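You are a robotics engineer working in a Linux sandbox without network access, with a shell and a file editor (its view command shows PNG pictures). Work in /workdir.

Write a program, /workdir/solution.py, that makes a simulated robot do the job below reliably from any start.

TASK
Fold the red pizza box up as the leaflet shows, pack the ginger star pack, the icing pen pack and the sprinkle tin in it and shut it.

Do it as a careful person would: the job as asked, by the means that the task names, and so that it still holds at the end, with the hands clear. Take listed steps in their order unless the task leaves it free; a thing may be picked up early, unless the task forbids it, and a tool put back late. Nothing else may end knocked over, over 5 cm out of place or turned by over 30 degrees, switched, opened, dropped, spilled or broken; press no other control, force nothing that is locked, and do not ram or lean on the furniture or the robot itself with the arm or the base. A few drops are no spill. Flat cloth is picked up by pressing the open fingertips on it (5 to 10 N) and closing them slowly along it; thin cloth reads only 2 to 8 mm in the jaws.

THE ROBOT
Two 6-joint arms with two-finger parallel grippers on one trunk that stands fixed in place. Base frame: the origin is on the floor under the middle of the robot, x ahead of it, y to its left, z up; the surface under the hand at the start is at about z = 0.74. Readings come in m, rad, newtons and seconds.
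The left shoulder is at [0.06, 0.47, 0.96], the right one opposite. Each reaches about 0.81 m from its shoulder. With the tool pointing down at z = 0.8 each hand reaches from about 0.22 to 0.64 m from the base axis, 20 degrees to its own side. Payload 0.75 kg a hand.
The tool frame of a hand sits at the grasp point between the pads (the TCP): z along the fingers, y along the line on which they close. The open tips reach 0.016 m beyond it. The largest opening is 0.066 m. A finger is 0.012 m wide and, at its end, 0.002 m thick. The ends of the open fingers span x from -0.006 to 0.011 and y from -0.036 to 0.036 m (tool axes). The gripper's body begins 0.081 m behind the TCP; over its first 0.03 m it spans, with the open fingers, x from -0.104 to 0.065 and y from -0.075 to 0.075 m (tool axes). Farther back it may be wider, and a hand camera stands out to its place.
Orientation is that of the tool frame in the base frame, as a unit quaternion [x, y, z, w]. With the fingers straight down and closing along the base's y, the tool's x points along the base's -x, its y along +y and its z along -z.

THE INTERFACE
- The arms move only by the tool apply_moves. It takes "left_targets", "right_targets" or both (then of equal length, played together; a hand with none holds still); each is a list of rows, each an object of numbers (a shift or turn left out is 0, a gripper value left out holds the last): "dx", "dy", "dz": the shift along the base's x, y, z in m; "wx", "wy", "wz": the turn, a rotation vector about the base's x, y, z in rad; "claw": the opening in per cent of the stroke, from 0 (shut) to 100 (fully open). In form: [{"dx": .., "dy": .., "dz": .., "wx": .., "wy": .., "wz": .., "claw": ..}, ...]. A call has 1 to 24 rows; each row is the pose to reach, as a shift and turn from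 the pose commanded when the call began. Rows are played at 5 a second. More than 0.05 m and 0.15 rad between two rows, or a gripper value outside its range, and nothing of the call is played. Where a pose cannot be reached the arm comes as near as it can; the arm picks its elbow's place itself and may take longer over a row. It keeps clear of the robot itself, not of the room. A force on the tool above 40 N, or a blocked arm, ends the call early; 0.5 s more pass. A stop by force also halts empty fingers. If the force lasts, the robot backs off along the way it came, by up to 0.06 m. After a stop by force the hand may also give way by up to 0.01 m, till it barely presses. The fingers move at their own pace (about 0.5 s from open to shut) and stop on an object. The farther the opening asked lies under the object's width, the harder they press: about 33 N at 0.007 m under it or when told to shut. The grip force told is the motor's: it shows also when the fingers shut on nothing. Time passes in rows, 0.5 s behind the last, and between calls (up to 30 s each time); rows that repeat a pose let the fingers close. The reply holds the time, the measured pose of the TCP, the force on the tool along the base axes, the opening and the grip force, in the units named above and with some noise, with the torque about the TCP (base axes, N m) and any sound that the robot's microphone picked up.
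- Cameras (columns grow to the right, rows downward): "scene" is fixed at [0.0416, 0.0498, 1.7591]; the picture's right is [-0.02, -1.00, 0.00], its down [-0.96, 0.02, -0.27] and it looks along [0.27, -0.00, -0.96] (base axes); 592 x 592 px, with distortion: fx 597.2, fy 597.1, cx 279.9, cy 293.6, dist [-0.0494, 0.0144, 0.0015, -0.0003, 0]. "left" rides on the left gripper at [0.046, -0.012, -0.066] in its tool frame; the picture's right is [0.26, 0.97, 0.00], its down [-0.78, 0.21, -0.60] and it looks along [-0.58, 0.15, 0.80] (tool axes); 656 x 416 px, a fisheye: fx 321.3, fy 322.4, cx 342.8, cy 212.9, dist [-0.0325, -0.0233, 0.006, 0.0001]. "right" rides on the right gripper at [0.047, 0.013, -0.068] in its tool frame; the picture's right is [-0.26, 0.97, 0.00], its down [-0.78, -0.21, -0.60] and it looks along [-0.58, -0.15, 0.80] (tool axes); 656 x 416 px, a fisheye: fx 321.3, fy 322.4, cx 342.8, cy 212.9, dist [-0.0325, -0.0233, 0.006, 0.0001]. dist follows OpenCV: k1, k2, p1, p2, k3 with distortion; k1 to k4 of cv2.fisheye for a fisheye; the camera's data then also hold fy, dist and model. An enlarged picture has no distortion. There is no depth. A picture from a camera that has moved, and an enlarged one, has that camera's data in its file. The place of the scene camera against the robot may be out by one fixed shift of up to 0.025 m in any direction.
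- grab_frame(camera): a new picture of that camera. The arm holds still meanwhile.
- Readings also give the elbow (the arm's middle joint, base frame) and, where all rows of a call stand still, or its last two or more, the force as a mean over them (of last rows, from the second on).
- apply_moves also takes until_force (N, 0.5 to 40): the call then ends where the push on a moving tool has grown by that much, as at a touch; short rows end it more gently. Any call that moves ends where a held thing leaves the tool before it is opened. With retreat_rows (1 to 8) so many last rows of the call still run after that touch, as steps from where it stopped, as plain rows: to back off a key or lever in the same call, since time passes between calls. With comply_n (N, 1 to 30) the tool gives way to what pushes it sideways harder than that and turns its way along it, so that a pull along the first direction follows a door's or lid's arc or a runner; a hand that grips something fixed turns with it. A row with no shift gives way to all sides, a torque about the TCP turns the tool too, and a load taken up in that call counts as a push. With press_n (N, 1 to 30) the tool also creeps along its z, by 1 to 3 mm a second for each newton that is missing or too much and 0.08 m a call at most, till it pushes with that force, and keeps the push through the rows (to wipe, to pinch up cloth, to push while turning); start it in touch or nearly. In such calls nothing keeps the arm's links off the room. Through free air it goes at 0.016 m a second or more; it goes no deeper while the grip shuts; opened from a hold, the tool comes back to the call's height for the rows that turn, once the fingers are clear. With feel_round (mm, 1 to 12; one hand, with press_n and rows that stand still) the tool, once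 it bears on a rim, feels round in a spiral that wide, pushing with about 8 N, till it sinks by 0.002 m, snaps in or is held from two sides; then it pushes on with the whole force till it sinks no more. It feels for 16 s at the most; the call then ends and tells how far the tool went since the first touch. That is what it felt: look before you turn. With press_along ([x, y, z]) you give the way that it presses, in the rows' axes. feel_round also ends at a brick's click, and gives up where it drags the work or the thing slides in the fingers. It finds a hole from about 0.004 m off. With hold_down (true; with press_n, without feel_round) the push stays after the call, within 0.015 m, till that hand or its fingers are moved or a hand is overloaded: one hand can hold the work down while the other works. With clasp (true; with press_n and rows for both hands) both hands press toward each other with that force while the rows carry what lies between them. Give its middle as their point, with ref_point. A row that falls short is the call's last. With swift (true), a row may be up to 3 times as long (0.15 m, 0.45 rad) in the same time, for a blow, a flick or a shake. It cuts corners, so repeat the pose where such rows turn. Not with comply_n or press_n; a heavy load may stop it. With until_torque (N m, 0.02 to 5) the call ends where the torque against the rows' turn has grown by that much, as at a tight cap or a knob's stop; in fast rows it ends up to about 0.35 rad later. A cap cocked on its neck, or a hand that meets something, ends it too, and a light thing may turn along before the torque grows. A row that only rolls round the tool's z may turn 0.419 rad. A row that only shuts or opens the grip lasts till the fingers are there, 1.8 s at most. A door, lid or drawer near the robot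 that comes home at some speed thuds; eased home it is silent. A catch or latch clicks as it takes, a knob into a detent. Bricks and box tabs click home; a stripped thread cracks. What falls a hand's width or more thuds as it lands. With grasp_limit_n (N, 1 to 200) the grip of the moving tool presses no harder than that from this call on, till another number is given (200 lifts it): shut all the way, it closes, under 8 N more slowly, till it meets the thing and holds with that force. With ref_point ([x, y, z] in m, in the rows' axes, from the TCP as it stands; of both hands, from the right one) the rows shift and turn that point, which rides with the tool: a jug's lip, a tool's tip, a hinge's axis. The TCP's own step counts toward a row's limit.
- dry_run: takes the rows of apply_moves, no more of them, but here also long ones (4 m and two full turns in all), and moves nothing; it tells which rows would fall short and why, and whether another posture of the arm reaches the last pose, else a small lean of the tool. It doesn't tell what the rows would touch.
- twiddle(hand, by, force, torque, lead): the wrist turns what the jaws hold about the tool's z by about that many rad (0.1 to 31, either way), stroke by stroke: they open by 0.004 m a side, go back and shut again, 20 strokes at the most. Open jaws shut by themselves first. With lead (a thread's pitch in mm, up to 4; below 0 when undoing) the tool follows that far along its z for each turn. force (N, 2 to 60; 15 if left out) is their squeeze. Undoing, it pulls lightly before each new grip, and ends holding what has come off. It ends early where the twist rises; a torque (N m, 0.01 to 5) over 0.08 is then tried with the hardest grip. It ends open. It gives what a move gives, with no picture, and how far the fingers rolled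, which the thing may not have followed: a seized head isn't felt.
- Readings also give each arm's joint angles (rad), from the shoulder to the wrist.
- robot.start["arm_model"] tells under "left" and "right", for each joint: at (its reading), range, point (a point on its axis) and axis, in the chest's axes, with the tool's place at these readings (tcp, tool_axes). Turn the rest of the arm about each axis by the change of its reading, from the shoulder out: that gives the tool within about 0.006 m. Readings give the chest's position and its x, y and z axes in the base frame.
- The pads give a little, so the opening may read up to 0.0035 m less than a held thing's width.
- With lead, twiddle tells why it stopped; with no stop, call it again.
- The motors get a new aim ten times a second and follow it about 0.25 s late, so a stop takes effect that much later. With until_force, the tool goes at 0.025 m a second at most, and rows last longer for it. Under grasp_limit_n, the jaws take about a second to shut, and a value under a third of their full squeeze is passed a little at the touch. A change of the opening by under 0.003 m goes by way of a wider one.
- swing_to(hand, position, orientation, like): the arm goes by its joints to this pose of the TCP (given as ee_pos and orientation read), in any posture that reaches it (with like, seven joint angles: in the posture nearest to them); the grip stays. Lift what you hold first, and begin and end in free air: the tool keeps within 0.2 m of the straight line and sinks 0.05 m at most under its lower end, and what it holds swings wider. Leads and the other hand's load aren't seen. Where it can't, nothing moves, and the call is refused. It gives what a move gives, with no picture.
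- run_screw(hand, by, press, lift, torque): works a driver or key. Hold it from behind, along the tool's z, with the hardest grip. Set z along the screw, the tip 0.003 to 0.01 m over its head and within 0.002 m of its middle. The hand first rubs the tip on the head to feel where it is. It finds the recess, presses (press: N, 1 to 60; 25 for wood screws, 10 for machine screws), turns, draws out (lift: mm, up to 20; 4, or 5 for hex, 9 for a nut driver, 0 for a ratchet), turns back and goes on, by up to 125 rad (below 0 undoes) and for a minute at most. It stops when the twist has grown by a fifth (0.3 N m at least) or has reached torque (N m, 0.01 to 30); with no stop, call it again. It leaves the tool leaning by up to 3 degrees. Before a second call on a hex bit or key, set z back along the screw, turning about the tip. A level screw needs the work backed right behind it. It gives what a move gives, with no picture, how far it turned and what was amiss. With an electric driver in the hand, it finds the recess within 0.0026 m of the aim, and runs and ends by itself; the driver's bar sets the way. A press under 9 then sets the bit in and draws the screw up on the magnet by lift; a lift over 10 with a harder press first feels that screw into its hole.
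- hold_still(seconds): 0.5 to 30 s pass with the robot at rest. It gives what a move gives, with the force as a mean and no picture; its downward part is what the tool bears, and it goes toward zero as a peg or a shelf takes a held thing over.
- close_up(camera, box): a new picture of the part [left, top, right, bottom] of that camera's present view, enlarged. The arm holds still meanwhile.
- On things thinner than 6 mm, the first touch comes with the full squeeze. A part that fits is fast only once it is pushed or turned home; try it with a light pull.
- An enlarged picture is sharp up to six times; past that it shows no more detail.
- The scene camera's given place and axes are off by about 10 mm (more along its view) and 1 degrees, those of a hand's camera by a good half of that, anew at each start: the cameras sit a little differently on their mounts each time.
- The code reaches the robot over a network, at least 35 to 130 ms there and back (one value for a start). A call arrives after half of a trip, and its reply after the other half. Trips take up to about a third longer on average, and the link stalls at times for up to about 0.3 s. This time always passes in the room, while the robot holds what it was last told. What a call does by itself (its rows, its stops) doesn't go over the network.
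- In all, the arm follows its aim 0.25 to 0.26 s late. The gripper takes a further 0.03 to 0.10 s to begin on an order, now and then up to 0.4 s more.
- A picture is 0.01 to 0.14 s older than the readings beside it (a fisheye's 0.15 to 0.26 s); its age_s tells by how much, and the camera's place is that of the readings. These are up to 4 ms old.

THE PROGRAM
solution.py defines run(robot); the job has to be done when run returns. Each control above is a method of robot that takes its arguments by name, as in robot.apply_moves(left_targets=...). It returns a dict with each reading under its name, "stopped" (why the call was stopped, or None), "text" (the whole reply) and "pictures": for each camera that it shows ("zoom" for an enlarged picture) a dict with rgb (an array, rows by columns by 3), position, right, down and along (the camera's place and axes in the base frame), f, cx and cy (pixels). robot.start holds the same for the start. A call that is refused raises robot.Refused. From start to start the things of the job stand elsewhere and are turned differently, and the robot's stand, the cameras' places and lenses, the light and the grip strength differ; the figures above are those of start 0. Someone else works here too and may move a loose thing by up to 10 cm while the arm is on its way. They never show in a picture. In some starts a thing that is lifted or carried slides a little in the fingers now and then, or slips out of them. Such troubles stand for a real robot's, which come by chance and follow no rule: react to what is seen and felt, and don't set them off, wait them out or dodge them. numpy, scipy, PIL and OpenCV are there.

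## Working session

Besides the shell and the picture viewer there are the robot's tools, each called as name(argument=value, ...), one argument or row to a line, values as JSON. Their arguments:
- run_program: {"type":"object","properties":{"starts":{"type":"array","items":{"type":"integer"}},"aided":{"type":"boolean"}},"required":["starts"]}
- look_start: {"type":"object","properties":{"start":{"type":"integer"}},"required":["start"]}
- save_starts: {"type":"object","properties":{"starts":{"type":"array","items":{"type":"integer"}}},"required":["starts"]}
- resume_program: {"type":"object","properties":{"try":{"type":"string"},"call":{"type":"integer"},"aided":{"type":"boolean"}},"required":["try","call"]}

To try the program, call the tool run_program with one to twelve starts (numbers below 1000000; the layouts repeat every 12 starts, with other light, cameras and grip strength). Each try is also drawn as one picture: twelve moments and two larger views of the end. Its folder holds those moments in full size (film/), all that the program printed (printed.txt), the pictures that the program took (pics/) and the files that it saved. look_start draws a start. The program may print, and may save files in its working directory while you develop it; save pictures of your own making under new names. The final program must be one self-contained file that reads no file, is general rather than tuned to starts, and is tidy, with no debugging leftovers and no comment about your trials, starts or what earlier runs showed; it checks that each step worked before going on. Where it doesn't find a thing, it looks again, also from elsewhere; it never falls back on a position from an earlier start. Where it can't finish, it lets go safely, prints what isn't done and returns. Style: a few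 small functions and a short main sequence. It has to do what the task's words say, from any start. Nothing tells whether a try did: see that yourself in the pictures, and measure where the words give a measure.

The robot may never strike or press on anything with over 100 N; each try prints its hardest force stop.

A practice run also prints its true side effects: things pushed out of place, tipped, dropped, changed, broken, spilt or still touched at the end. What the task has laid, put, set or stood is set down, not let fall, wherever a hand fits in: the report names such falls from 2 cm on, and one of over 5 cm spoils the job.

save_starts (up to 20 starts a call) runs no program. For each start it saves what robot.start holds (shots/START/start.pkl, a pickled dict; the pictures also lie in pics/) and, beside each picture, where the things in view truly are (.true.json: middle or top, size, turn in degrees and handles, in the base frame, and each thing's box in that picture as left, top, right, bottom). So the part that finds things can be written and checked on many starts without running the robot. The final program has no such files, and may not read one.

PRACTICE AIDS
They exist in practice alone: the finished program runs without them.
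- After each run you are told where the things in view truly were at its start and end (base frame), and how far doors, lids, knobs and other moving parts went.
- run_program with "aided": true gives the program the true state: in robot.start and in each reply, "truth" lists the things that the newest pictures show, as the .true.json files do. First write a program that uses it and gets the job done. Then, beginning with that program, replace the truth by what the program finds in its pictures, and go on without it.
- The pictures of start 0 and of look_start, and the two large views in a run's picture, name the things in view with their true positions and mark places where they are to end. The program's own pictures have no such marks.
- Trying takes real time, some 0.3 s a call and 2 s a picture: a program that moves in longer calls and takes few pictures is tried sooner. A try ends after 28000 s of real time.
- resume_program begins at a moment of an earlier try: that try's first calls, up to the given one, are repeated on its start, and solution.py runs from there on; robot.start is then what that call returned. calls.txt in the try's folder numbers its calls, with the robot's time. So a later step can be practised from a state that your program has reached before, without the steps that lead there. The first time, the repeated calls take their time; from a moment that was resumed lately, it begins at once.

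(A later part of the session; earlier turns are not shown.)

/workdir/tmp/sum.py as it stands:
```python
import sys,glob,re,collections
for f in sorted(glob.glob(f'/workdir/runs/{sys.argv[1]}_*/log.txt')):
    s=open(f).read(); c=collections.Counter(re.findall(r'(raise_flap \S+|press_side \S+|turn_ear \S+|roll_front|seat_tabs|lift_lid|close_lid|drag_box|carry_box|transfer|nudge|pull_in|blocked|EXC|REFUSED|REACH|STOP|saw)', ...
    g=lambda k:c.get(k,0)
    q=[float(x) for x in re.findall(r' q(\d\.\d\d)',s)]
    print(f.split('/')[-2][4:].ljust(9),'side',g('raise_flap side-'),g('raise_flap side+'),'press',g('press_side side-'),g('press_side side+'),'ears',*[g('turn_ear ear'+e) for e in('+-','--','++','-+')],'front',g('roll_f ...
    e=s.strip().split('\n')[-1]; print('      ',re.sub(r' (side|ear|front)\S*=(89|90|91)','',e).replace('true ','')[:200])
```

run_program(
  starts=[44,56,96,97,98,100,103,105,106,107],
  aided=true,
)

```text
start 44: the program ran to its end; ended at 3522 s after 1626 calls; force stops 2, the hardest at 42 N; side effects: none; picture: runs/056_start44/film.png
truly, at the start (base frame, m): red pizza box middle [0.422, -0.311, 0.741], turned 130.0 degrees; ginger star pack middle [0.634, -0.083, 0.753], turned 172.0 degrees; red pizza box inside top [0.421, -0.312, 0.743], turned 130.0 degrees; icing pen pack middle [0.435, -0.067, 0.75], turned 125.0 degrees; sprinkle tin middle [0.508, -0.017, 0.753], turned 161.0 degrees; red pizza box back wall middle [0.335, -0.383, 0.741], turned to -0.0 degrees (shut 90.0, open 0.0); leaflet middle [0.534, -0.526, 0.873], turned -137.0 degrees; red pizza box left back ear middle [0.404, -0.466, 0.741], turned to 0.0 degrees (shut 90.0, open 0.0); red pizza box left side middle [0.491, -0.394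, 0.741], turned to -0.0 degrees (shut 90.0, open 0.0); red pizza box right back ear middle [0.266, -0.3, 0.741], turned to 0.0 degrees (shut 90.0, open 0.0); red pizza box right side middle [0.353, -0.228, 0.741], turned to -0.0 degrees (shut 90.0, open 0.0); red pizza box lid middle [0.252, -0.452, 0.741], turned to 0.0 degrees (shut 90.0, open 0.0); red pizza box front wall middle [0.509, -0.239, 0.741], turned to -0.0 degrees (shut 90.0, open 0.0); red pizza box left lid wing middle [0.311, -0.53, 0.741], turned to 0.0 degrees (shut 90.0, open 0.0); red pizza box left front ear middle [0.578, -0.322, 0.741], turned to -0.0 degrees (shut 90.0, open 0.0); red pizza box wall top middle [0.532, -0.22, 0.741], turned to -0.0 degrees (shut 90.0, open 0.0)
truly, at the end (base frame, m): red pizza box middle [0.47, 0.012, 0.741], turned 175.0 degrees; ginger star pack middle [0.468, 0.038, 0.756], turned 175.0 degrees; red pizza box inside top [0.47, 0.01, 0.743], turned 175.0 degrees; icing pen pack middle [0.467, -0.008, 0.753], turned -5.0 degrees; sprinkle tin middle [0.462, -0.049, 0.756], turned 20.0 degrees; leaflet middle [0.55, -0.546, 0.873], turned -139.0 degrees; red pizza box right lid wing middle [0.387, -0.058, 0.858], turned to 91.7 degrees (shut 90.0, open 0.0); red pizza box lid middle [0.462, -0.086, 0.861], turned to 55.8 degrees (shut 90.0, open 0.0); red pizza box wall top middle [0.477, 0.095, 0.795], turned to 89.3 degrees (shut 90.0, open 0.0); red pizza box lid flap middle [0.465, -0.043, 0.932], turned to 92.3 degrees (shut 90.0, open 0.0); red pizza box front wall middle [0.477, 0.099, 0.768], turned to 89.5 degrees (shut 90.0, open 0.0); red pizza box inner wall middle [0.477, 0.091, 0.768], turned to 89.9 degrees (shut 90.0, open 0.0); red pizza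 box right back ear middle [0.411, -0.067, 0.768], turned to 88.8 degrees (shut 90.0, open 0.0); red pizza box back wall middle [0.461, -0.091, 0.762], turned to 50.2 degrees (shut 90.0, open 0.0); red pizza box left lid wing middle [0.539, -0.071, 0.858], turned to 92.5 degrees (shut 90.0, open 0.0); red pizza box right side middle [0.388, 0.019, 0.768], turned to 89.5 degrees (shut 90.0, open 0.0)
truly, parts that move: red pizza box back wall turns from 90 (shut) to 0 (open) degrees: -0 at the start, -1 to 90.5 on the way, 50.2 at the end; red pizza box left back ear turns from 90 (shut) to 0 (open) degrees: 0 at the start, -65 to 164.6 on the way, 88.3 at the end; red pizza box left side turns from 90 (shut) to 0 (open) degrees: -0 at the start, -0 to 158.5 on the way, 89.5 at the end; red pizza box right back ear turns from 90 (shut) to 0 (open) degrees: 0 at the start, -50.3 to 165.3 on the way, 88.8 at the end; red pizza box right side turns from 90 (shut) to 0 (open) degrees: -0 at the start, -0 to 153.9 on the way, 89.5 at the end; red pizza box lid turns from 90 (shut) to 0 (open) degrees: 0 at the start, -0.1 to 92.8 on the way, 55.8 at the end; red pizza box front wall turns from 90 (shut) to 0 (open) degrees: -0 at the start, -0.1 to 90.5 on the way, 89.5 at the end; red pizza box left lid wing turns from 90 (shut) to 0 (open) degrees: 0 at the start, 0 to 163 on the way, 92.5 at the end
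Stopped, because the lid does not stay shut. Not done: shutting the lid.

start 56: the program ran to its end; ended at 2906 s after 1352 calls; force stops 2, the hardest at 40 N; side effects: none; picture: runs/056_start56/film.png
truly, at the start (base frame, m): red pizza box middle [0.422, -0.311, 0.741], turned 130.0 degrees; ginger star pack middle [0.634, -0.083, 0.753], turned 172.0 degrees; red pizza box inside top [0.421, -0.312, 0.743], turned 130.0 degrees; icing pen pack middle [0.435, -0.067, 0.75], turned 125.0 degrees; sprinkle tin middle [0.508, -0.017, 0.753], turned 161.0 degrees; leaflet middle [0.534, -0.526, 0.873], turned -137.0 degrees; red pizza box left back ear middle [0.404, -0.466, 0.741], turned to 0.0 degrees (shut 90.0, open 0.0); red pizza box left side middle [0.491, -0.394, 0.741], turned to -0.0 degrees (shut 90.0, open 0.0); red pizza box back wall middle [0.335, -0.383, 0.741], turned to -0.0 degrees (shut 90.0, open 0.0); red pizza box left lid wing middle [0.311, -0.53, 0.741], turned to 0.0 degrees (shut 90.0, open 0.0); red pizza box left front ear middle [0.578, -0.322, 0.741], turned to -0.0 degrees (shut 90.0, open 0.0); red pizza box lid middle [0.252, -0.452, 0.741], turned to 0.0 degrees (shut 90.0, open 0.0); red pizza box front wall middle [0.509, -0.239, 0.741], turned to -0.0 degrees (shut 90.0, open 0.0); red pizza box right back ear middle [0.266, -0.3, 0.741], turned to 0.0 degrees (shut 90.0, open 0.0); red pizza box right side middle [0.353, -0.228, 0.741], turned to -0.0 degrees (shut 90.0, open 0.0); red pizza box wall top middle [0.532, -0.22, 0.741], turned to -0.0 degrees (shut 90.0, open 0.0)
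truly, at the end (base frame, m): red pizza box middle [0.461, -0.005, 0.741], turned 179.0 degrees; leaflet middle [0.535, -0.526, 0.873], turned -137.0 degrees; red pizza box right back ear middle [0.407, -0.087, 0.768], turned to 89.5 degrees (shut 90.0, open 0.0); red pizza box wall top middle [0.463, 0.079, 0.795], turned to 90.3 degrees (shut 90.0, open 0.0); red pizza box front wall middle [0.463, 0.082, 0.768], turned to 89.5 degrees (shut 90.0, open 0.0); red pizza box back wall middle [0.459, -0.093, 0.768], turned to 87.6 degrees (shut 90.0, open 0.0); red pizza box lid flap middle [0.463, 0.07, 0.777], turned to 88.8 degrees (shut 90.0, open 0.0); red pizza box inner wall middle [0.463, 0.075, 0.768], turned to 88.9 degrees (shut 90.0, open 0.0); red pizza box left back ear middle [0.511, -0.089, 0.768], turned to 90.0 degrees (shut 90.0, open 0.0)
truly, parts that move: red pizza box left back ear turns from 90 (shut) to 0 (open) degrees: 0 at the start, -51.6 to 165.8 on the way, 90 at the end; red pizza box left side turns from 90 (shut) to 0 (open) degrees: -0 at the start, -0 to 154.6 on the way, 89.6 at the end; red pizza box back wall turns from 90 (shut) to 0 (open) degrees: -0 at the start, -0.6 to 90.5 on the way, 87.6 at the end; red pizza box left lid wing turns from 90 (shut) to 0 (open) degrees: 0 at the start, 0 to 162.4 on the way, 96.4 at the end; red pizza box left front ear turns from 90 (shut) to 0 (open) degrees: -0 at the start, -51.3 to 165.3 on the way, 89.6 at the end; red pizza box lid turns from 90 (shut) to 0 (open) degrees: 0 at the start, -1.1 to 90.7 on the way, 90.7 at the end; red pizza box front wall turns from 90 (shut) to 0 (open) degrees: -0 at the start, -0.1 to 90.5 on the way, 89.5 at the end; red pizza box right back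 ear turns from 90 (shut) to 0 (open) degrees: 0 at the start, -45.7 to 163.8 on the way, 89.5 at the end
The box is folded, packed and shut.

start 96: the program ran to its end; ended at 2391 s after 1118 calls; force stops 4, the hardest at 42 N; side effects: none; picture: runs/056_start96/film.png
truly, at the start (base frame, m): red pizza box middle [0.315, -0.044, 0.741], turned -179.0 degrees; ginger star pack middle [0.548, 0.277, 0.753], turned -11.0 degrees; red pizza box inside top [0.315, -0.046, 0.743], turned -179.0 degrees; icing pen pack middle [0.316, 0.277, 0.75], turned -98.0 degrees; sprinkle tin middle [0.231, 0.228, 0.753], turned -39.0 degrees; red pizza box right side middle [0.206, -0.046, 0.741], turned to -0.0 degrees (shut 90.0, open 0.0); red pizza box front wall middle [0.312, 0.069, 0.741], turned to -0.0 degrees (shut 90.0, open 0.0); red pizza box right front ear middle [0.204, 0.066, 0.741], turned to -0.0 degrees (shut 90.0, open 0.0); red pizza box wall top middle [0.311, 0.099, 0.741], turned to -0.0 degrees (shut 90.0, open 0.0); red pizza box left side middle [0.423, -0.041, 0.741], turned to -0.0 degrees (shut 90.0, open 0.0); red pizza box back wall middle [0.317, -0.157, 0.741], turned to -0.0 degrees (shut 90.0, open 0.0); red pizza box inner wall middle [0.311, 0.129, 0.741], turned to -0.0 degrees (shut 90.0, open 0.0); red pizza box right back ear middle [0.209, -0.159, 0.741], turned to 0.0 degrees (shut 90.0, open 0.0); red pizza box left front ear middle [0.42, 0.071, 0.741], turned to -0.0 degrees (shut 90.0, open 0.0); red pizza box left back ear middle [0.425, -0.154, 0.741], turned to 0.0 degrees (shut 90.0, open 0.0); red pizza box lid middle [0.32, -0.265, 0.741], turned to 0.0 degrees (shut 90.0, open 0.0)
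truly, at the end (base frame, m): red pizza box middle [0.396, 0.072, 0.741], turned -180.0 degrees; red pizza box inside top [0.396, 0.07, 0.743], turned -180.0 degrees; red pizza box wall top middle [0.395, 0.156, 0.795], turned to 90.2 degrees (shut 90.0, open 0.0); red pizza box front wall middle [0.395, 0.159, 0.768], turned to 89.5 degrees (shut 90.0, open 0.0); red pizza box lid flap middle [0.395, 0.147, 0.776], turned to 88.4 degrees (shut 90.0, open 0.0); red pizza box right lid wing middle [0.319, 0.069, 0.776], turned to 91.9 degrees (shut 90.0, open 0.0); red pizza box right side middle [0.314, 0.072, 0.768], turned to 89.9 degrees (shut 90.0, open 0.0); red pizza box lid middle [0.396, 0.065, 0.796], turned to 91.2 degrees (shut 90.0, open 0.0); red pizza box left side middle [0.477, 0.072, 0.768], turned to 90.4 degrees (shut 90.0, open 0.0)
truly, parts that move: red pizza box right side turns from 90 (shut) to 0 (open) degrees: -0 at the start, -0 to 156.8 on the way, 89.9 at the end; red pizza box front wall turns from 90 (shut) to 0 (open) degrees: -0 at the start, -0.1 to 90.5 on the way, 89.5 at the end; red pizza box right front ear turns from 90 (shut) to 0 (open) degrees: -0 at the start, -59.8 to 165.3 on the way, 89.6 at the end; red pizza box wall top turns from 90 (shut) to 0 (open) degrees: -0 at the start, -0.2 to 97.5 on the way, 90.2 at the end; red pizza box left side turns from 90 (shut) to 0 (open) degrees: -0 at the start, -0 to 161.3 on the way, 90.4 at the end; red pizza box back wall turns from 90 (shut) to 0 (open) degrees: -0 at the start, -0.7 to 90.5 on the way, 87.5 at the end; red pizza box inner wall turns from 90 (shut) to 0 (open) degrees: -0 at the start, -0.1 to 97 on the way, 89 at the end; red pizza box right back ear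 turns from 90 (shut) to 0 (open) degrees: 0 at the start, -60.1 to 163.7 on the way, 89.5 at the end
The box is folded, packed and shut.

start 97: the program ran to its end; ended at 2329 s after 1055 calls; force stops 0; side effects: none; picture: runs/056_start97/film.png
truly, at the start (base frame, m): red pizza box middle [0.404, -0.022, 0.741], turned -171.0 degrees; ginger star pack middle [0.613, 0.357, 0.753], turned 110.0 degrees; red pizza box inside top [0.404, -0.024, 0.743], turned -171.0 degrees; icing pen pack middle [0.491, 0.359, 0.75], turned -100.0 degrees; sprinkle tin middle [0.314, 0.254, 0.753], turned 58.0 degrees; red pizza box right side middle [0.297, -0.039, 0.741], turned to -0.0 degrees (shut 90.0, open 0.0); red pizza box right front ear middle [0.279, 0.072, 0.741], turned to -0.0 degrees (shut 90.0, open 0.0); red pizza box front wall middle [0.386, 0.09, 0.741], turned to -0.0 degrees (shut 90.0, open 0.0); red pizza box right back ear middle [0.315, -0.15, 0.741], turned to 0.0 degrees (shut 90.0, open 0.0); red pizza box wall top middle [0.381, 0.119, 0.741], turned to -0.0 degrees (shut 90.0, open 0.0); red pizza box inner wall middle [0.376, 0.148, 0.741], turned to -0.0 degrees (shut 90.0, open 0.0); red pizza box back wall middle [0.422, -0.134, 0.741], turned to -0.0 degrees (shut 90.0, open 0.0); red pizza box left side middle [0.511, -0.005, 0.741], turned to -0.0 degrees (shut 90.0, open 0.0); red pizza box left front ear middle [0.492, 0.106, 0.741], turned to -0.0 degrees (shut 90.0, open 0.0); red pizza box right lid wing middle [0.343, -0.259, 0.741], turned to 0.0 degrees (shut 90.0, open 0.0); red pizza box left back ear middle [0.528, -0.116, 0.741], turned to 0.0 degrees (shut 90.0, open 0.0)
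truly, at the end (base frame, m): red pizza box middle [0.396, 0.069, 0.741], turned -179.0 degrees; red pizza box inside top [0.396, 0.068, 0.743], turned -179.0 degrees; red pizza box wall top middle [0.394, 0.153, 0.794], turned to 90.8 degrees (shut 90.0, open 0.0); red pizza box front wall middle [0.394, 0.156, 0.768], turned to 89.5 degrees (shut 90.0, open 0.0); red pizza box lid flap middle [0.394, 0.144, 0.775], turned to 88.0 degrees (shut 90.0, open 0.0); red pizza box right lid wing middle [0.32, 0.064, 0.775], turned to 92.7 degrees (shut 90.0, open 0.0); red pizza box right side middle [0.314, 0.068, 0.768], turned to 89.9 degrees (shut 90.0, open 0.0); red pizza box lid middle [0.396, 0.062, 0.796], turned to 91.6 degrees (shut 90.0, open 0.0); red pizza box left side middle [0.478, 0.071, 0.768], turned to 89.4 degrees (shut 90.0, open 0.0); red pizza box right back ear middle [0.345, -0.015, 0.768], turned to 89.5 degrees (shut 90.0, open 0.0)
truly, parts that move: red pizza box right side turns from 90 (shut) to 0 (open) degrees: -0 at the start, -0 to 154.9 on the way, 89.9 at the end; red pizza box right front ear turns from 90 (shut) to 0 (open) degrees: -0 at the start, -53.6 to 165.3 on the way, 89.6 at the end; red pizza box front wall turns from 90 (shut) to 0 (open) degrees: -0 at the start, -0.2 to 90.5 on the way, 89.5 at the end; red pizza box right back ear turns from 90 (shut) to 0 (open) degrees: 0 at the start, -53.9 to 164.3 on the way, 89.5 at the end; red pizza box wall top turns from 90 (shut) to 0 (open) degrees: -0 at the start, -0.2 to 97.3 on the way, 90.8 at the end; red pizza box inner wall turns from 90 (shut) to 0 (open) degrees: -0 at the start, -0.2 to 100.9 on the way, 88.4 at the end; red pizza box back wall turns from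 90 (shut) to 0 (open) degrees: -0 at the start, -0.4 to 90.5 on the way, 87.6 at the end; red pizza box left side turns from 90 (shut) to 0 (open) degrees: -0 at the start, -0 to 148.7 on the way, 89.4 at the end
The box is folded, packed and shut.

start 98: the program ran to its end; ended at 2497 s after 1124 calls; force stops 2, the hardest at 40 N; side effects: none; picture: runs/056_start98/film.png
truly, at the start (base frame, m): red pizza box middle [0.4, -0.038, 0.742], turned -159.0 degrees; ginger star pack middle [0.544, 0.254, 0.753], turned 81.0 degrees; red pizza box inside top [0.4, -0.04, 0.743], turned -159.0 degrees; icing pen pack middle [0.452, 0.254, 0.75], turned -88.0 degrees; sprinkle tin middle [0.369, 0.246, 0.753], turned 172.0 degrees; red pizza box right front ear middle [0.259, 0.028, 0.741], turned to 0.0 degrees (shut 90.0, open 0.0); red pizza box right side middle [0.299, -0.077, 0.742], turned to 0.0 degrees (shut 90.0, open 0.0); red pizza box front wall middle [0.359, 0.067, 0.741], turned to 0.0 degrees (shut 90.0, open 0.0); red pizza box wall top middle [0.349, 0.095, 0.741], turned to 0.0 degrees (shut 90.0, open 0.0); red pizza box inner wall middle [0.338, 0.123, 0.741], turned to 0.0 degrees (shut 90.0, open 0.0); red pizza box right back ear middle [0.339, -0.182, 0.742], turned to 0.0 degrees (shut 90.0, open 0.0); red pizza box back wall middle [0.44, -0.144, 0.742], turned to -0.0 degrees (shut 90.0, open 0.0); red pizza box left front ear middle [0.46, 0.105, 0.741], turned to 0.0 degrees (shut 90.0, open 0.0); red pizza box left side middle [0.501, 0.0, 0.742], turned to 0.0 degrees (shut 90.0, open 0.0); red pizza box left back ear middle [0.541, -0.105, 0.742], turned to 0.0 degrees (shut 90.0, open 0.0); red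 pizza box right lid wing middle [0.389, -0.283, 0.742], turned to 0.0 degrees (shut 90.0, open 0.0)
truly, at the end (base frame, m): red pizza box middle [0.394, 0.07, 0.741], turned -178.0 degrees; red pizza box inside top [0.394, 0.069, 0.743], turned -178.0 degrees; red pizza box wall top middle [0.392, 0.154, 0.794], turned to 92.0 degrees (shut 90.0, open 0.0); red pizza box front wall middle [0.392, 0.157, 0.768], turned to 89.5 degrees (shut 90.0, open 0.0); red pizza box lid flap middle [0.392, 0.146, 0.772], turned to 87.1 degrees (shut 90.0, open 0.0); red pizza box right side middle [0.313, 0.068, 0.768], turned to 89.8 degrees (shut 90.0, open 0.0); red pizza box right lid wing middle [0.319, 0.065, 0.774], turned to 94.0 degrees (shut 90.0, open 0.0); red pizza box lid middle [0.395, 0.063, 0.794], turned to 92.6 degrees (shut 90.0, open 0.0); red pizza box left side middle [0.476, 0.073, 0.768], turned to 89.9 degrees (shut 90.0, open 0.0); red pizza box right back ear middle [0.344, -0.014, 0.768], turned to 89.5 degrees (shut 90.0, open 0.0)
truly, parts that move: red pizza box right front ear turns from 90 (shut) to 0 (open) degrees: 0 at the start, -47.5 to 163.9 on the way, 89.6 at the end; red pizza box right side turns from 90 (shut) to 0 (open) degrees: 0 at the start, 0 to 153.2 on the way, 89.8 at the end; red pizza box front wall turns from 90 (shut) to 0 (open) degrees: 0 at the start, -0.1 to 90.5 on the way, 89.5 at the end; red pizza box wall top turns from 90 (shut) to 0 (open) degrees: 0 at the start, -0.2 to 97.4 on the way, 92 at the end; red pizza box inner wall turns from 90 (shut) to 0 (open) degrees: 0 at the start, -0.1 to 100.5 on the way, 87.3 at the end; red pizza box right back ear turns from 90 (shut) to 0 (open) degrees: 0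 at the start, -47.9 to 163.3 on the way, 89.5 at the end; red pizza box back wall turns from 90 (shut) to 0 (open) degrees: -0 at the start, -0.6 to 90.5 on the way, 87.6 at the end; red pizza box left front ear turns from 90 (shut) to 0 (open) degrees: 0 at the start, -62.5 to 162.9 on the way, 89.6 at the end
The box is folded, packed and shut.

start 100: the program ran to its end; ended at 2418 s after 1132 calls; force stops 0; side effects: none; picture: runs/056_start100/film.png
truly, at the start (base frame, m): red pizza box middle [0.502, -0.028, 0.741], turned -179.0 degrees; ginger star pack middle [0.563, 0.31, 0.753], turned -33.0 degrees; red pizza box inside top [0.502, -0.03, 0.743], turned -179.0 degrees; icing pen pack middle [0.384, 0.37, 0.75], turned 95.0 degrees; sprinkle tin middle [0.35, 0.214, 0.753], turned -160.0 degrees; red pizza box right side middle [0.394, -0.029, 0.741], turned to -0.0 degrees (shut 90.0, open 0.0); red pizza box inner wall middle [0.5, 0.145, 0.741], turned to -0.0 degrees (shut 90.0, open 0.0); red pizza box right back ear middle [0.395, -0.142, 0.741], turned to 0.0 degrees (shut 90.0, open 0.0); red pizza box right front ear middle [0.393, 0.083, 0.741], turned to -0.0 degrees (shut 90.0, open 0.0); red pizza box wall top middle [0.5, 0.115, 0.741], turned to -0.0 degrees (shut 90.0, open 0.0); red pizza box front wall middle [0.501, 0.085, 0.741], turned to -0.0 degrees (shut 90.0, open 0.0); red pizza box back wall middle [0.503, -0.141, 0.741], turned to -0.0 degrees (shut 90.0, open 0.0); red pizza box right lid wing middle [0.406, -0.254, 0.741], turned to 0.0 degrees (shut 90.0, open 0.0); red pizza box left front ear middle [0.609, 0.086, 0.741], turned to -0.0 degrees (shut 90.0, open 0.0); red pizza box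 lid middle [0.504, -0.249, 0.741], turned to 0.0 degrees (shut 90.0, open 0.0); red pizza box left side middle [0.61, -0.027, 0.741], turned to -0.0 degrees (shut 90.0, open 0.0)
truly, at the end (base frame, m): red pizza box middle [0.409, 0.065, 0.741], turned -180.0 degrees; red pizza box inside top [0.409, 0.063, 0.743], turned -180.0 degrees; red pizza box wall top middle [0.408, 0.148, 0.794], turned to 93.2 degrees (shut 90.0, open 0.0); red pizza box front wall middle [0.408, 0.152, 0.768], turned to 89.5 degrees (shut 90.0, open 0.0); red pizza box lid flap middle [0.408, 0.14, 0.776], turned to 88.3 degrees (shut 90.0, open 0.0); red pizza box right lid wing middle [0.334, 0.061, 0.776], turned to 95.1 degrees (shut 90.0, open 0.0); red pizza box right side middle [0.327, 0.065, 0.768], turned to 90.1 degrees (shut 90.0, open 0.0); red pizza box lid middle [0.409, 0.058, 0.796], turned to 91.2 degrees (shut 90.0, open 0.0); red pizza box left side middle [0.49, 0.065, 0.768], turned to 89.7 degrees (shut 90.0, open 0.0)
truly, parts that move: red pizza box right side turns from 90 (shut) to 0 (open) degrees: -0 at the start, -0 to 154.4 on the way, 90.1 at the end; red pizza box inner wall turns from 90 (shut) to 0 (open) degrees: -0 at the start, -0.1 to 99.2 on the way, 86.1 at the end; red pizza box right back ear turns from 90 (shut) to 0 (open) degrees: 0 at the start, -52.2 to 163.2 on the way, 89.5 at the end; red pizza box right front ear turns from 90 (shut) to 0 (open) degrees: -0 at the start, -51.8 to 165.2 on the way, 89.6 at the end; red pizza box wall top turns from 90 (shut) to 0 (open) degrees: -0 at the start, -0.2 to 96.8 on the way, 93.2 at the end; red pizza box front wall turns from 90 (shut) to 0 (open) degrees: -0 at the start, -0 to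 90.5 on the way, 89.5 at the end; red pizza box back wall turns from 90 (shut) to 0 (open) degrees: -0 at the start, -0.5 to 90.5 on the way, 87.6 at the end; red pizza box right lid wing turns from 90 (shut) to 0 (open) degrees: 0 at the start, 0 to 159.7 on the way, 95.1 at the end
The box is folded, packed and shut.

start 103: the program ran to its end; ended at 2294 s after 1064 calls; force stops 0; side effects: none; picture: runs/056_start103/film.png
truly, at the start (base frame, m): red pizza box middle [0.446, -0.072, 0.741], turned 169.0 degrees; ginger star pack middle [0.693, 0.25, 0.753], turned 75.0 degrees; red pizza box inside top [0.446, -0.073, 0.743], turned 169.0 degrees; icing pen pack middle [0.541, 0.273, 0.75], turned -53.0 degrees; sprinkle tin middle [0.38, 0.269, 0.753], turned -17.0 degrees; red pizza box right side middle [0.34, -0.051, 0.741], turned to -0.0 degrees (shut 90.0, open 0.0); red pizza box right front ear middle [0.361, 0.059, 0.741], turned to -0.0 degrees (shut 90.0, open 0.0); red pizza box front wall middle [0.467, 0.039, 0.741], turned to -0.0 degrees (shut 90.0, open 0.0); red pizza box right back ear middle [0.319, -0.162, 0.741], turned to 0.0 degrees (shut 90.0, open 0.0); red pizza box wall top middle [0.473, 0.069, 0.741], turned to -0.0 degrees (shut 90.0, open 0.0); red pizza box back wall middle [0.424, -0.183, 0.741], turned to -0.0 degrees (shut 90.0, open 0.0); red pizza box inner wall middle [0.479, 0.098, 0.741], turned to -0.0 degrees (shut 90.0, open 0.0); red pizza box left side middle [0.552, -0.092, 0.741], turned to -0.0 degrees (shut 90.0, open 0.0); red pizza box left front ear middle [0.573, 0.018, 0.741], turned to -0.0 degrees (shut 90.0, open 0.0); red pizza box left back ear middle [0.531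, -0.203, 0.741], turned to 0.0 degrees (shut 90.0, open 0.0); red pizza box right lid wing middle [0.307, -0.274, 0.741], turned to 0.0 degrees (shut 90.0, open 0.0)
truly, at the end (base frame, m): red pizza box middle [0.401, 0.062, 0.742], turned -180.0 degrees; ginger star pack middle [0.774, 0.259, 0.753], turned 72.0 degrees; red pizza box inside top [0.401, 0.06, 0.743], turned -180.0 degrees; icing pen pack middle [0.541, 0.273, 0.75], turned -53.0 degrees; sprinkle tin middle [0.38, 0.269, 0.753], turned -17.0 degrees; red pizza box lid flap middle [0.404, -0.248, 0.762], turned to 70.8 degrees (shut 90.0, open 0.0); red pizza box wall top middle [0.401, 0.145, 0.794], turned to 91.7 degrees (shut 90.0, open 0.0); red pizza box right lid wing middle [0.326, -0.163, 0.762], turned to 90.0 degrees (shut 90.0, open 0.0); red pizza box front wall middle [0.4, 0.149, 0.768], turned to 89.5 degrees (shut 90.0, open 0.0); red pizza box inner wall middle [0.401, 0.142, 0.768], turned to 87.6 degrees (shut 90.0, open 0.0); red pizza box left front ear middle [0.453, 0.146, 0.768], turned to 89.6 degrees (shut 90.0, open 0.0); red pizza box lid middle [0.403, -0.159, 0.741], turned to 0.1 degrees (shut 90.0, open 0.0); red pizza box left lid wing middle [0.479, -0.162, 0.762], turned to 93.4 degrees (shut 90.0, open 0.0); red pizza box right side middle [0.32, 0.061, 0.768], turned to 90.0 degrees (shut 90.0, open 0.0); red pizza box left side middle [0.483, 0.063, 0.768], turned to 89.8 degrees (shut 90.0, open 0.0); red pizza box back wall middle [0.402, -0.051, 0.742], turned to -0.1 degrees (shut 90.0, open 0.0)
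truly, parts that move: red pizza box right side turns from 90 (shut) to 0 (open) degrees: -0 at the start, -0 to 152.9 on the way, 90 at the end; red pizza box right front ear turns from 90 (shut) to 0 (open) degrees: -0 at the start, -46.6 to 164.5 on the way, 89.6 at the end; red pizza box front wall turns from 90 (shut) to 0 (open) degrees: -0 at the start, -0.2 to 90.5 on the way, 89.5 at the end; red pizza box right back ear turns from 90 (shut) to 0 (open) degrees: 0 at the start, -47 to 163.2 on the way, 87.2 at the end; red pizza box wall top turns from 90 (shut) to 0 (open) degrees: -0 at the start, -0.3 to 97.3 on the way, 91.7 at the end; red pizza box back wall turns from 90 (shut) to 0 (open) degrees: -0 at the start, -0.5 to 0.8 on the way, -0.1 at the end; red pizza box inner wall turns from 90 (shut) to 0 (open) degrees: -0 at the start, -0.2 to 99.7 on the way, 87.6 at the end; red pizza box left side turns from 90 (shut) to 0 (open) degrees: -0 at the start, -0 to 150.9 on the way, 89.8 at the end
Stopped, because the ginger star pack was not found. Not done: packing, shutting the lid.

start 105: the program ran to its end; ended at 2492 s after 1119 calls; force stops 2, the hardest at 42 N; side effects: none; picture: runs/056_start105/film.png
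truly, at the start (base frame, m): red pizza box middle [0.419, 0.004, 0.741], turned -177.0 degrees; ginger star pack middle [0.592, 0.305, 0.753], turned -8.0 degrees; red pizza box inside top [0.419, 0.002, 0.743], turned -177.0 degrees; icing pen pack middle [0.437, 0.298, 0.75], turned -64.0 degrees; sprinkle tin middle [0.333, 0.263, 0.753], turned -107.0 degrees; red pizza box right side middle [0.311, -0.002, 0.741], turned to -0.0 degrees (shut 90.0, open 0.0); red pizza box right back ear middle [0.317, -0.115, 0.741], turned to 0.0 degrees (shut 90.0, open 0.0); red pizza box inner wall middle [0.409, 0.176, 0.741], turned to -0.0 degrees (shut 90.0, open 0.0); red pizza box back wall middle [0.425, -0.109, 0.741], turned to -0.0 degrees (shut 90.0, open 0.0); red pizza box wall top middle [0.411, 0.147, 0.741], turned to -0.0 degrees (shut 90.0, open 0.0); red pizza box right front ear middle [0.305, 0.11, 0.741], turned to -0.0 degrees (shut 90.0, open 0.0); red pizza box front wall middle [0.412, 0.117, 0.741], turned to -0.0 degrees (shut 90.0, open 0.0); red pizza box right lid wing middle [0.334, -0.226, 0.741], turned to 0.0 degrees (shut 90.0, open 0.0); red pizza box left side middle [0.527, 0.01, 0.741], turned to -0.0 degrees (shut 90.0, open 0.0); red pizza box lid middle [0.431, -0.217, 0.741], turned to 0.0 degrees (shut 90.0, open 0.0); red pizza box left back ear middle [0.533, -0.103, 0.741], turned to 0.0 degrees (shut 90.0, open 0.0)
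truly, at the end (base frame, m): ginger star pack middle [0.392, 0.112, 0.756], turned 0.0 degrees; red pizza box inside top [0.395, 0.071, 0.743], turned -180.0 degrees; red pizza box wall top middle [0.394, 0.157, 0.795], turned to 88.9 degrees (shut 90.0, open 0.0); red pizza box front wall middle [0.394, 0.16, 0.768], turned to 89.5 degrees (shut 90.0, open 0.0); red pizza box lid flap middle [0.395, 0.148, 0.778], turned to 88.8 degrees (shut 90.0, open 0.0); red pizza box right lid wing middle [0.32, 0.069, 0.777], turned to 96.3 degrees (shut 90.0, open 0.0); red pizza box right side middle [0.314, 0.073, 0.768], turned to 89.8 degrees (shut 90.0, open 0.0); red pizza box lid middle [0.395, 0.066, 0.797], turned to 90.6 degrees (shut 90.0, open 0.0); red pizza box left lid wing middle [0.472, 0.071, 0.777], turned to 90.0 degrees (shut 90.0, open 0.0); red pizza box left side middle [0.477, 0.074, 0.768], turned to 89.2 degrees (shut 90.0, open 0.0)
truly, parts that move: red pizza box right side turns from 90 (shut) to 0 (open) degrees: -0 at the start, -0 to 151.7 on the way, 89.8 at the end; red pizza box right back ear turns from 90 (shut) to 0 (open) degrees: 0 at the start, -42.2 to 164 on the way, 89.5 at the end; red pizza box inner wall turns from 90 (shut) to 0 (open) degrees: -0 at the start, -0.2 to 108.5 on the way, 90.4 at the end; red pizza box back wall turns from 90 (shut) to 0 (open) degrees: -0 at the start, -0.8 to 90.5 on the way, 87.5 at the end; red pizza box wall top turns from 90 (shut) to 0 (open) degrees: -0 at the start, -0.2 to 97.4 on the way, 88.9 at the end; red pizza box right front ear turns from 90 (shut) to 0 (open) degrees: -0 at the start, -41.8 to 164 on the way, 89.6 at the end; red pizza box front wall turns from 90 (shut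) to 0 (open) degrees: -0 at the start, -0.1 to 90.5 on the way, 89.5 at the end; red pizza box right lid wing turns from 90 (shut) to 0 (open) degrees: 0 at the start, 0 to 161.6 on the way, 96.3 at the end
The box is folded, packed and shut.

start 106: the program ran to its end; ended at 2294 s after 1030 calls; force stops 0; side effects: none; picture: runs/056_start106/film.png
truly, at the start (base frame, m): red pizza box middle [0.398, -0.049, 0.741], turned -174.0 degrees; ginger star pack middle [0.539, 0.25, 0.753], turned 175.0 degrees; red pizza box inside top [0.398, -0.05, 0.743], turned -174.0 degrees; icing pen pack middle [0.408, 0.267, 0.75], turned -91.0 degrees; sprinkle tin middle [0.32, 0.227, 0.753], turned 15.0 degrees; red pizza box right side middle [0.291, -0.06, 0.741], turned to -0.0 degrees (shut 90.0, open 0.0); red pizza box back wall middle [0.41, -0.161, 0.741], turned to -0.0 degrees (shut 90.0, open 0.0); red pizza box right back ear middle [0.302, -0.172, 0.741], turned to 0.0 degrees (shut 90.0, open 0.0); red pizza box front wall middle [0.387, 0.064, 0.741], turned to -0.0 degrees (shut 90.0, open 0.0); red pizza box right front ear middle [0.279, 0.052, 0.741], turned to -0.0 degrees (shut 90.0, open 0.0); red pizza box left side middle [0.506, -0.038, 0.741], turned to -0.0 degrees (shut 90.0, open 0.0); red pizza box wall top middle [0.384, 0.094, 0.741], turned to -0.0 degrees (shut 90.0, open 0.0); red pizza box left back ear middle [0.517, -0.15, 0.741], turned to 0.0 degrees (shut 90.0, open 0.0); red pizza box inner wall middle [0.381, 0.123, 0.741], turned to -0.0 degrees (shut 90.0, open 0.0); red pizza box left front ear middle [0.494, 0.074, 0.741], turned to -0.0 degrees (shut 90.0, open 0.0); red pizza box lid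 middle [0.421, -0.269, 0.741], turned to 0.0 degrees (shut 90.0, open 0.0)
truly, at the end (base frame, m): red pizza box middle [0.402, 0.073, 0.741], turned -179.0 degrees; red pizza box inside top [0.402, 0.072, 0.743], turned -179.0 degrees; red pizza box wall top middle [0.401, 0.157, 0.794], turned to 91.3 degrees (shut 90.0, open 0.0); red pizza box front wall middle [0.401, 0.16, 0.768], turned to 89.5 degrees (shut 90.0, open 0.0); red pizza box lid flap middle [0.402, 0.149, 0.779], turned to 89.0 degrees (shut 90.0, open 0.0); red pizza box right lid wing middle [0.327, 0.069, 0.777], turned to 93.6 degrees (shut 90.0, open 0.0); red pizza box right side middle [0.321, 0.073, 0.768], turned to 89.9 degrees (shut 90.0, open 0.0); red pizza box lid middle [0.402, 0.066, 0.798], turned to 90.3 degrees (shut 90.0, open 0.0); red pizza box left side middle [0.484, 0.074, 0.768], turned to 89.6 degrees (shut 90.0, open 0.0); red pizza box right back ear middle [0.351, -0.011, 0.768], turned to 89.5 degrees (shut 90.0, open 0.0)
truly, parts that move: red pizza box right side turns from 90 (shut) to 0 (open) degrees: -0 at the start, -0 to 151.9 on the way, 89.9 at the end; red pizza box back wall turns from 90 (shut) to 0 (open) degrees: -0 at the start, -0.5 to 90.5 on the way, 87.5 at the end; red pizza box right back ear turns from 90 (shut) to 0 (open) degrees: 0 at the start, -43.1 to 165.8 on the way, 89.5 at the end; red pizza box front wall turns from 90 (shut) to 0 (open) degrees: -0 at the start, -0.1 to 90.5 on the way, 89.5 at the end; red pizza box right front ear turns from 90 (shut) to 0 (open) degrees: -0 at the start, -42.7 to 164.5 on the way, 89.6 at the end; red pizza box left side turns from 90 (shut) to 0 (open) degrees: -0 at the start, -0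 to 149.3 on the way, 89.6 at the end; red pizza box wall top turns from 90 (shut) to 0 (open) degrees: -0 at the start, -0.2 to 97 on the way, 91.3 at the end; red pizza box left back ear turns from 90 (shut) to 0 (open) degrees: 0 at the start, -32.4 to 164.9 on the way, 89.5 at the end
The box is folded, packed and shut.

start 107: the program ran to its end; ended at 2484 s after 1138 calls; force stops 1, the hardest at 40 N; side effects: none; picture: runs/056_start107/film.png
truly, at the start (base frame, m): red pizza box middle [0.365, -0.057, 0.741], turned -143.0 degrees; ginger star pack middle [0.558, 0.252, 0.753], turned -143.0 degrees; red pizza box inside top [0.366, -0.058, 0.743], turned -143.0 degrees; icing pen pack middle [0.358, 0.274, 0.75], turned -69.0 degrees; sprinkle tin middle [0.265, 0.28, 0.753], turned -70.0 degrees; red pizza box front wall middle [0.296, 0.033, 0.741], turned to -0.0 degrees (shut 90.0, open 0.0); red pizza box left side middle [0.451, 0.008, 0.741], turned to -0.0 degrees (shut 90.0, open 0.0); red pizza box wall top middle [0.278, 0.057, 0.741], turned to -0.0 degrees (shut 90.0, open 0.0); red pizza box right side middle [0.278, -0.122, 0.741], turned to -0.0 degrees (shut 90.0, open 0.0); red pizza box left front ear middle [0.383, 0.098, 0.741], turned to -0.0 degrees (shut 90.0, open 0.0); red pizza box right front ear middle [0.211, -0.032, 0.741], turned to -0.0 degrees (shut 90.0, open 0.0); red pizza box inner wall middle [0.261, 0.081, 0.741], turned to -0.0 degrees (shut 90.0, open 0.0); red pizza box back wall middle [0.433, -0.147, 0.741], turned to -0.0 degrees (shut 90.0, open 0.0); red pizza box left back ear middle [0.519, -0.082, 0.741], turned to 0.0 degrees (shut 90.0, open 0.0); red pizza box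 right back ear middle [0.346, -0.212, 0.741], turned to 0.0 degrees (shut 90.0, open 0.0); red pizza box lid middle [0.498, -0.234, 0.741], turned to 0.0 degrees (shut 90.0, open 0.0)
truly, at the end (base frame, m): red pizza box middle [0.397, 0.079, 0.741], turned -180.0 degrees; red pizza box inside top [0.397, 0.077, 0.743], turned -180.0 degrees; red pizza box wall top middle [0.397, 0.163, 0.794], turned to 91.1 degrees (shut 90.0, open 0.0); red pizza box front wall middle [0.397, 0.166, 0.768], turned to 89.5 degrees (shut 90.0, open 0.0); red pizza box lid flap middle [0.397, 0.154, 0.777], turned to 88.8 degrees (shut 90.0, open 0.0); red pizza box right lid wing middle [0.323, 0.076, 0.777], turned to 96.0 degrees (shut 90.0, open 0.0); red pizza box right side middle [0.316, 0.079, 0.768], turned to 90.1 degrees (shut 90.0, open 0.0); red pizza box lid middle [0.397, 0.072, 0.797], turned to 90.7 degrees (shut 90.0, open 0.0); red pizza box left side middle [0.479, 0.08, 0.768], turned to 90.0 degrees (shut 90.0, open 0.0)
truly, parts that move: red pizza box front wall turns from 90 (shut) to 0 (open) degrees: -0 at the start, -0.3 to 90.5 on the way, 89.5 at the end; red pizza box left side turns from 90 (shut) to 0 (open) degrees: -0 at the start, -0 to 160.1 on the way, 90 at the end; red pizza box wall top turns from 90 (shut) to 0 (open) degrees: -0 at the start, -0.2 to 97.1 on the way, 91.1 at the end; red pizza box right side turns from 90 (shut) to 0 (open) degrees: -0 at the start, -0 to 154.6 on the way, 90.1 at the end; red pizza box left front ear turns from 90 (shut) to 0 (open) degrees: -0 at the start, -70 to 163.2 on the way, 89.6 at the end; red pizza box right front ear turns from 90 (shut) to 0 (open) degrees: -0 at the start, -52.6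 to 163.1 on the way, 89.6 at the end; red pizza box inner wall turns from 90 (shut) to 0 (open) degrees: -0 at the start, -0.1 to 96.7 on the way, 88.1 at the end; red pizza box back wall turns from 90 (shut) to 0 (open) degrees: -0 at the start, -0.4 to 90.5 on the way, 87.6 at the end
The box is folded, packed and shut.
```

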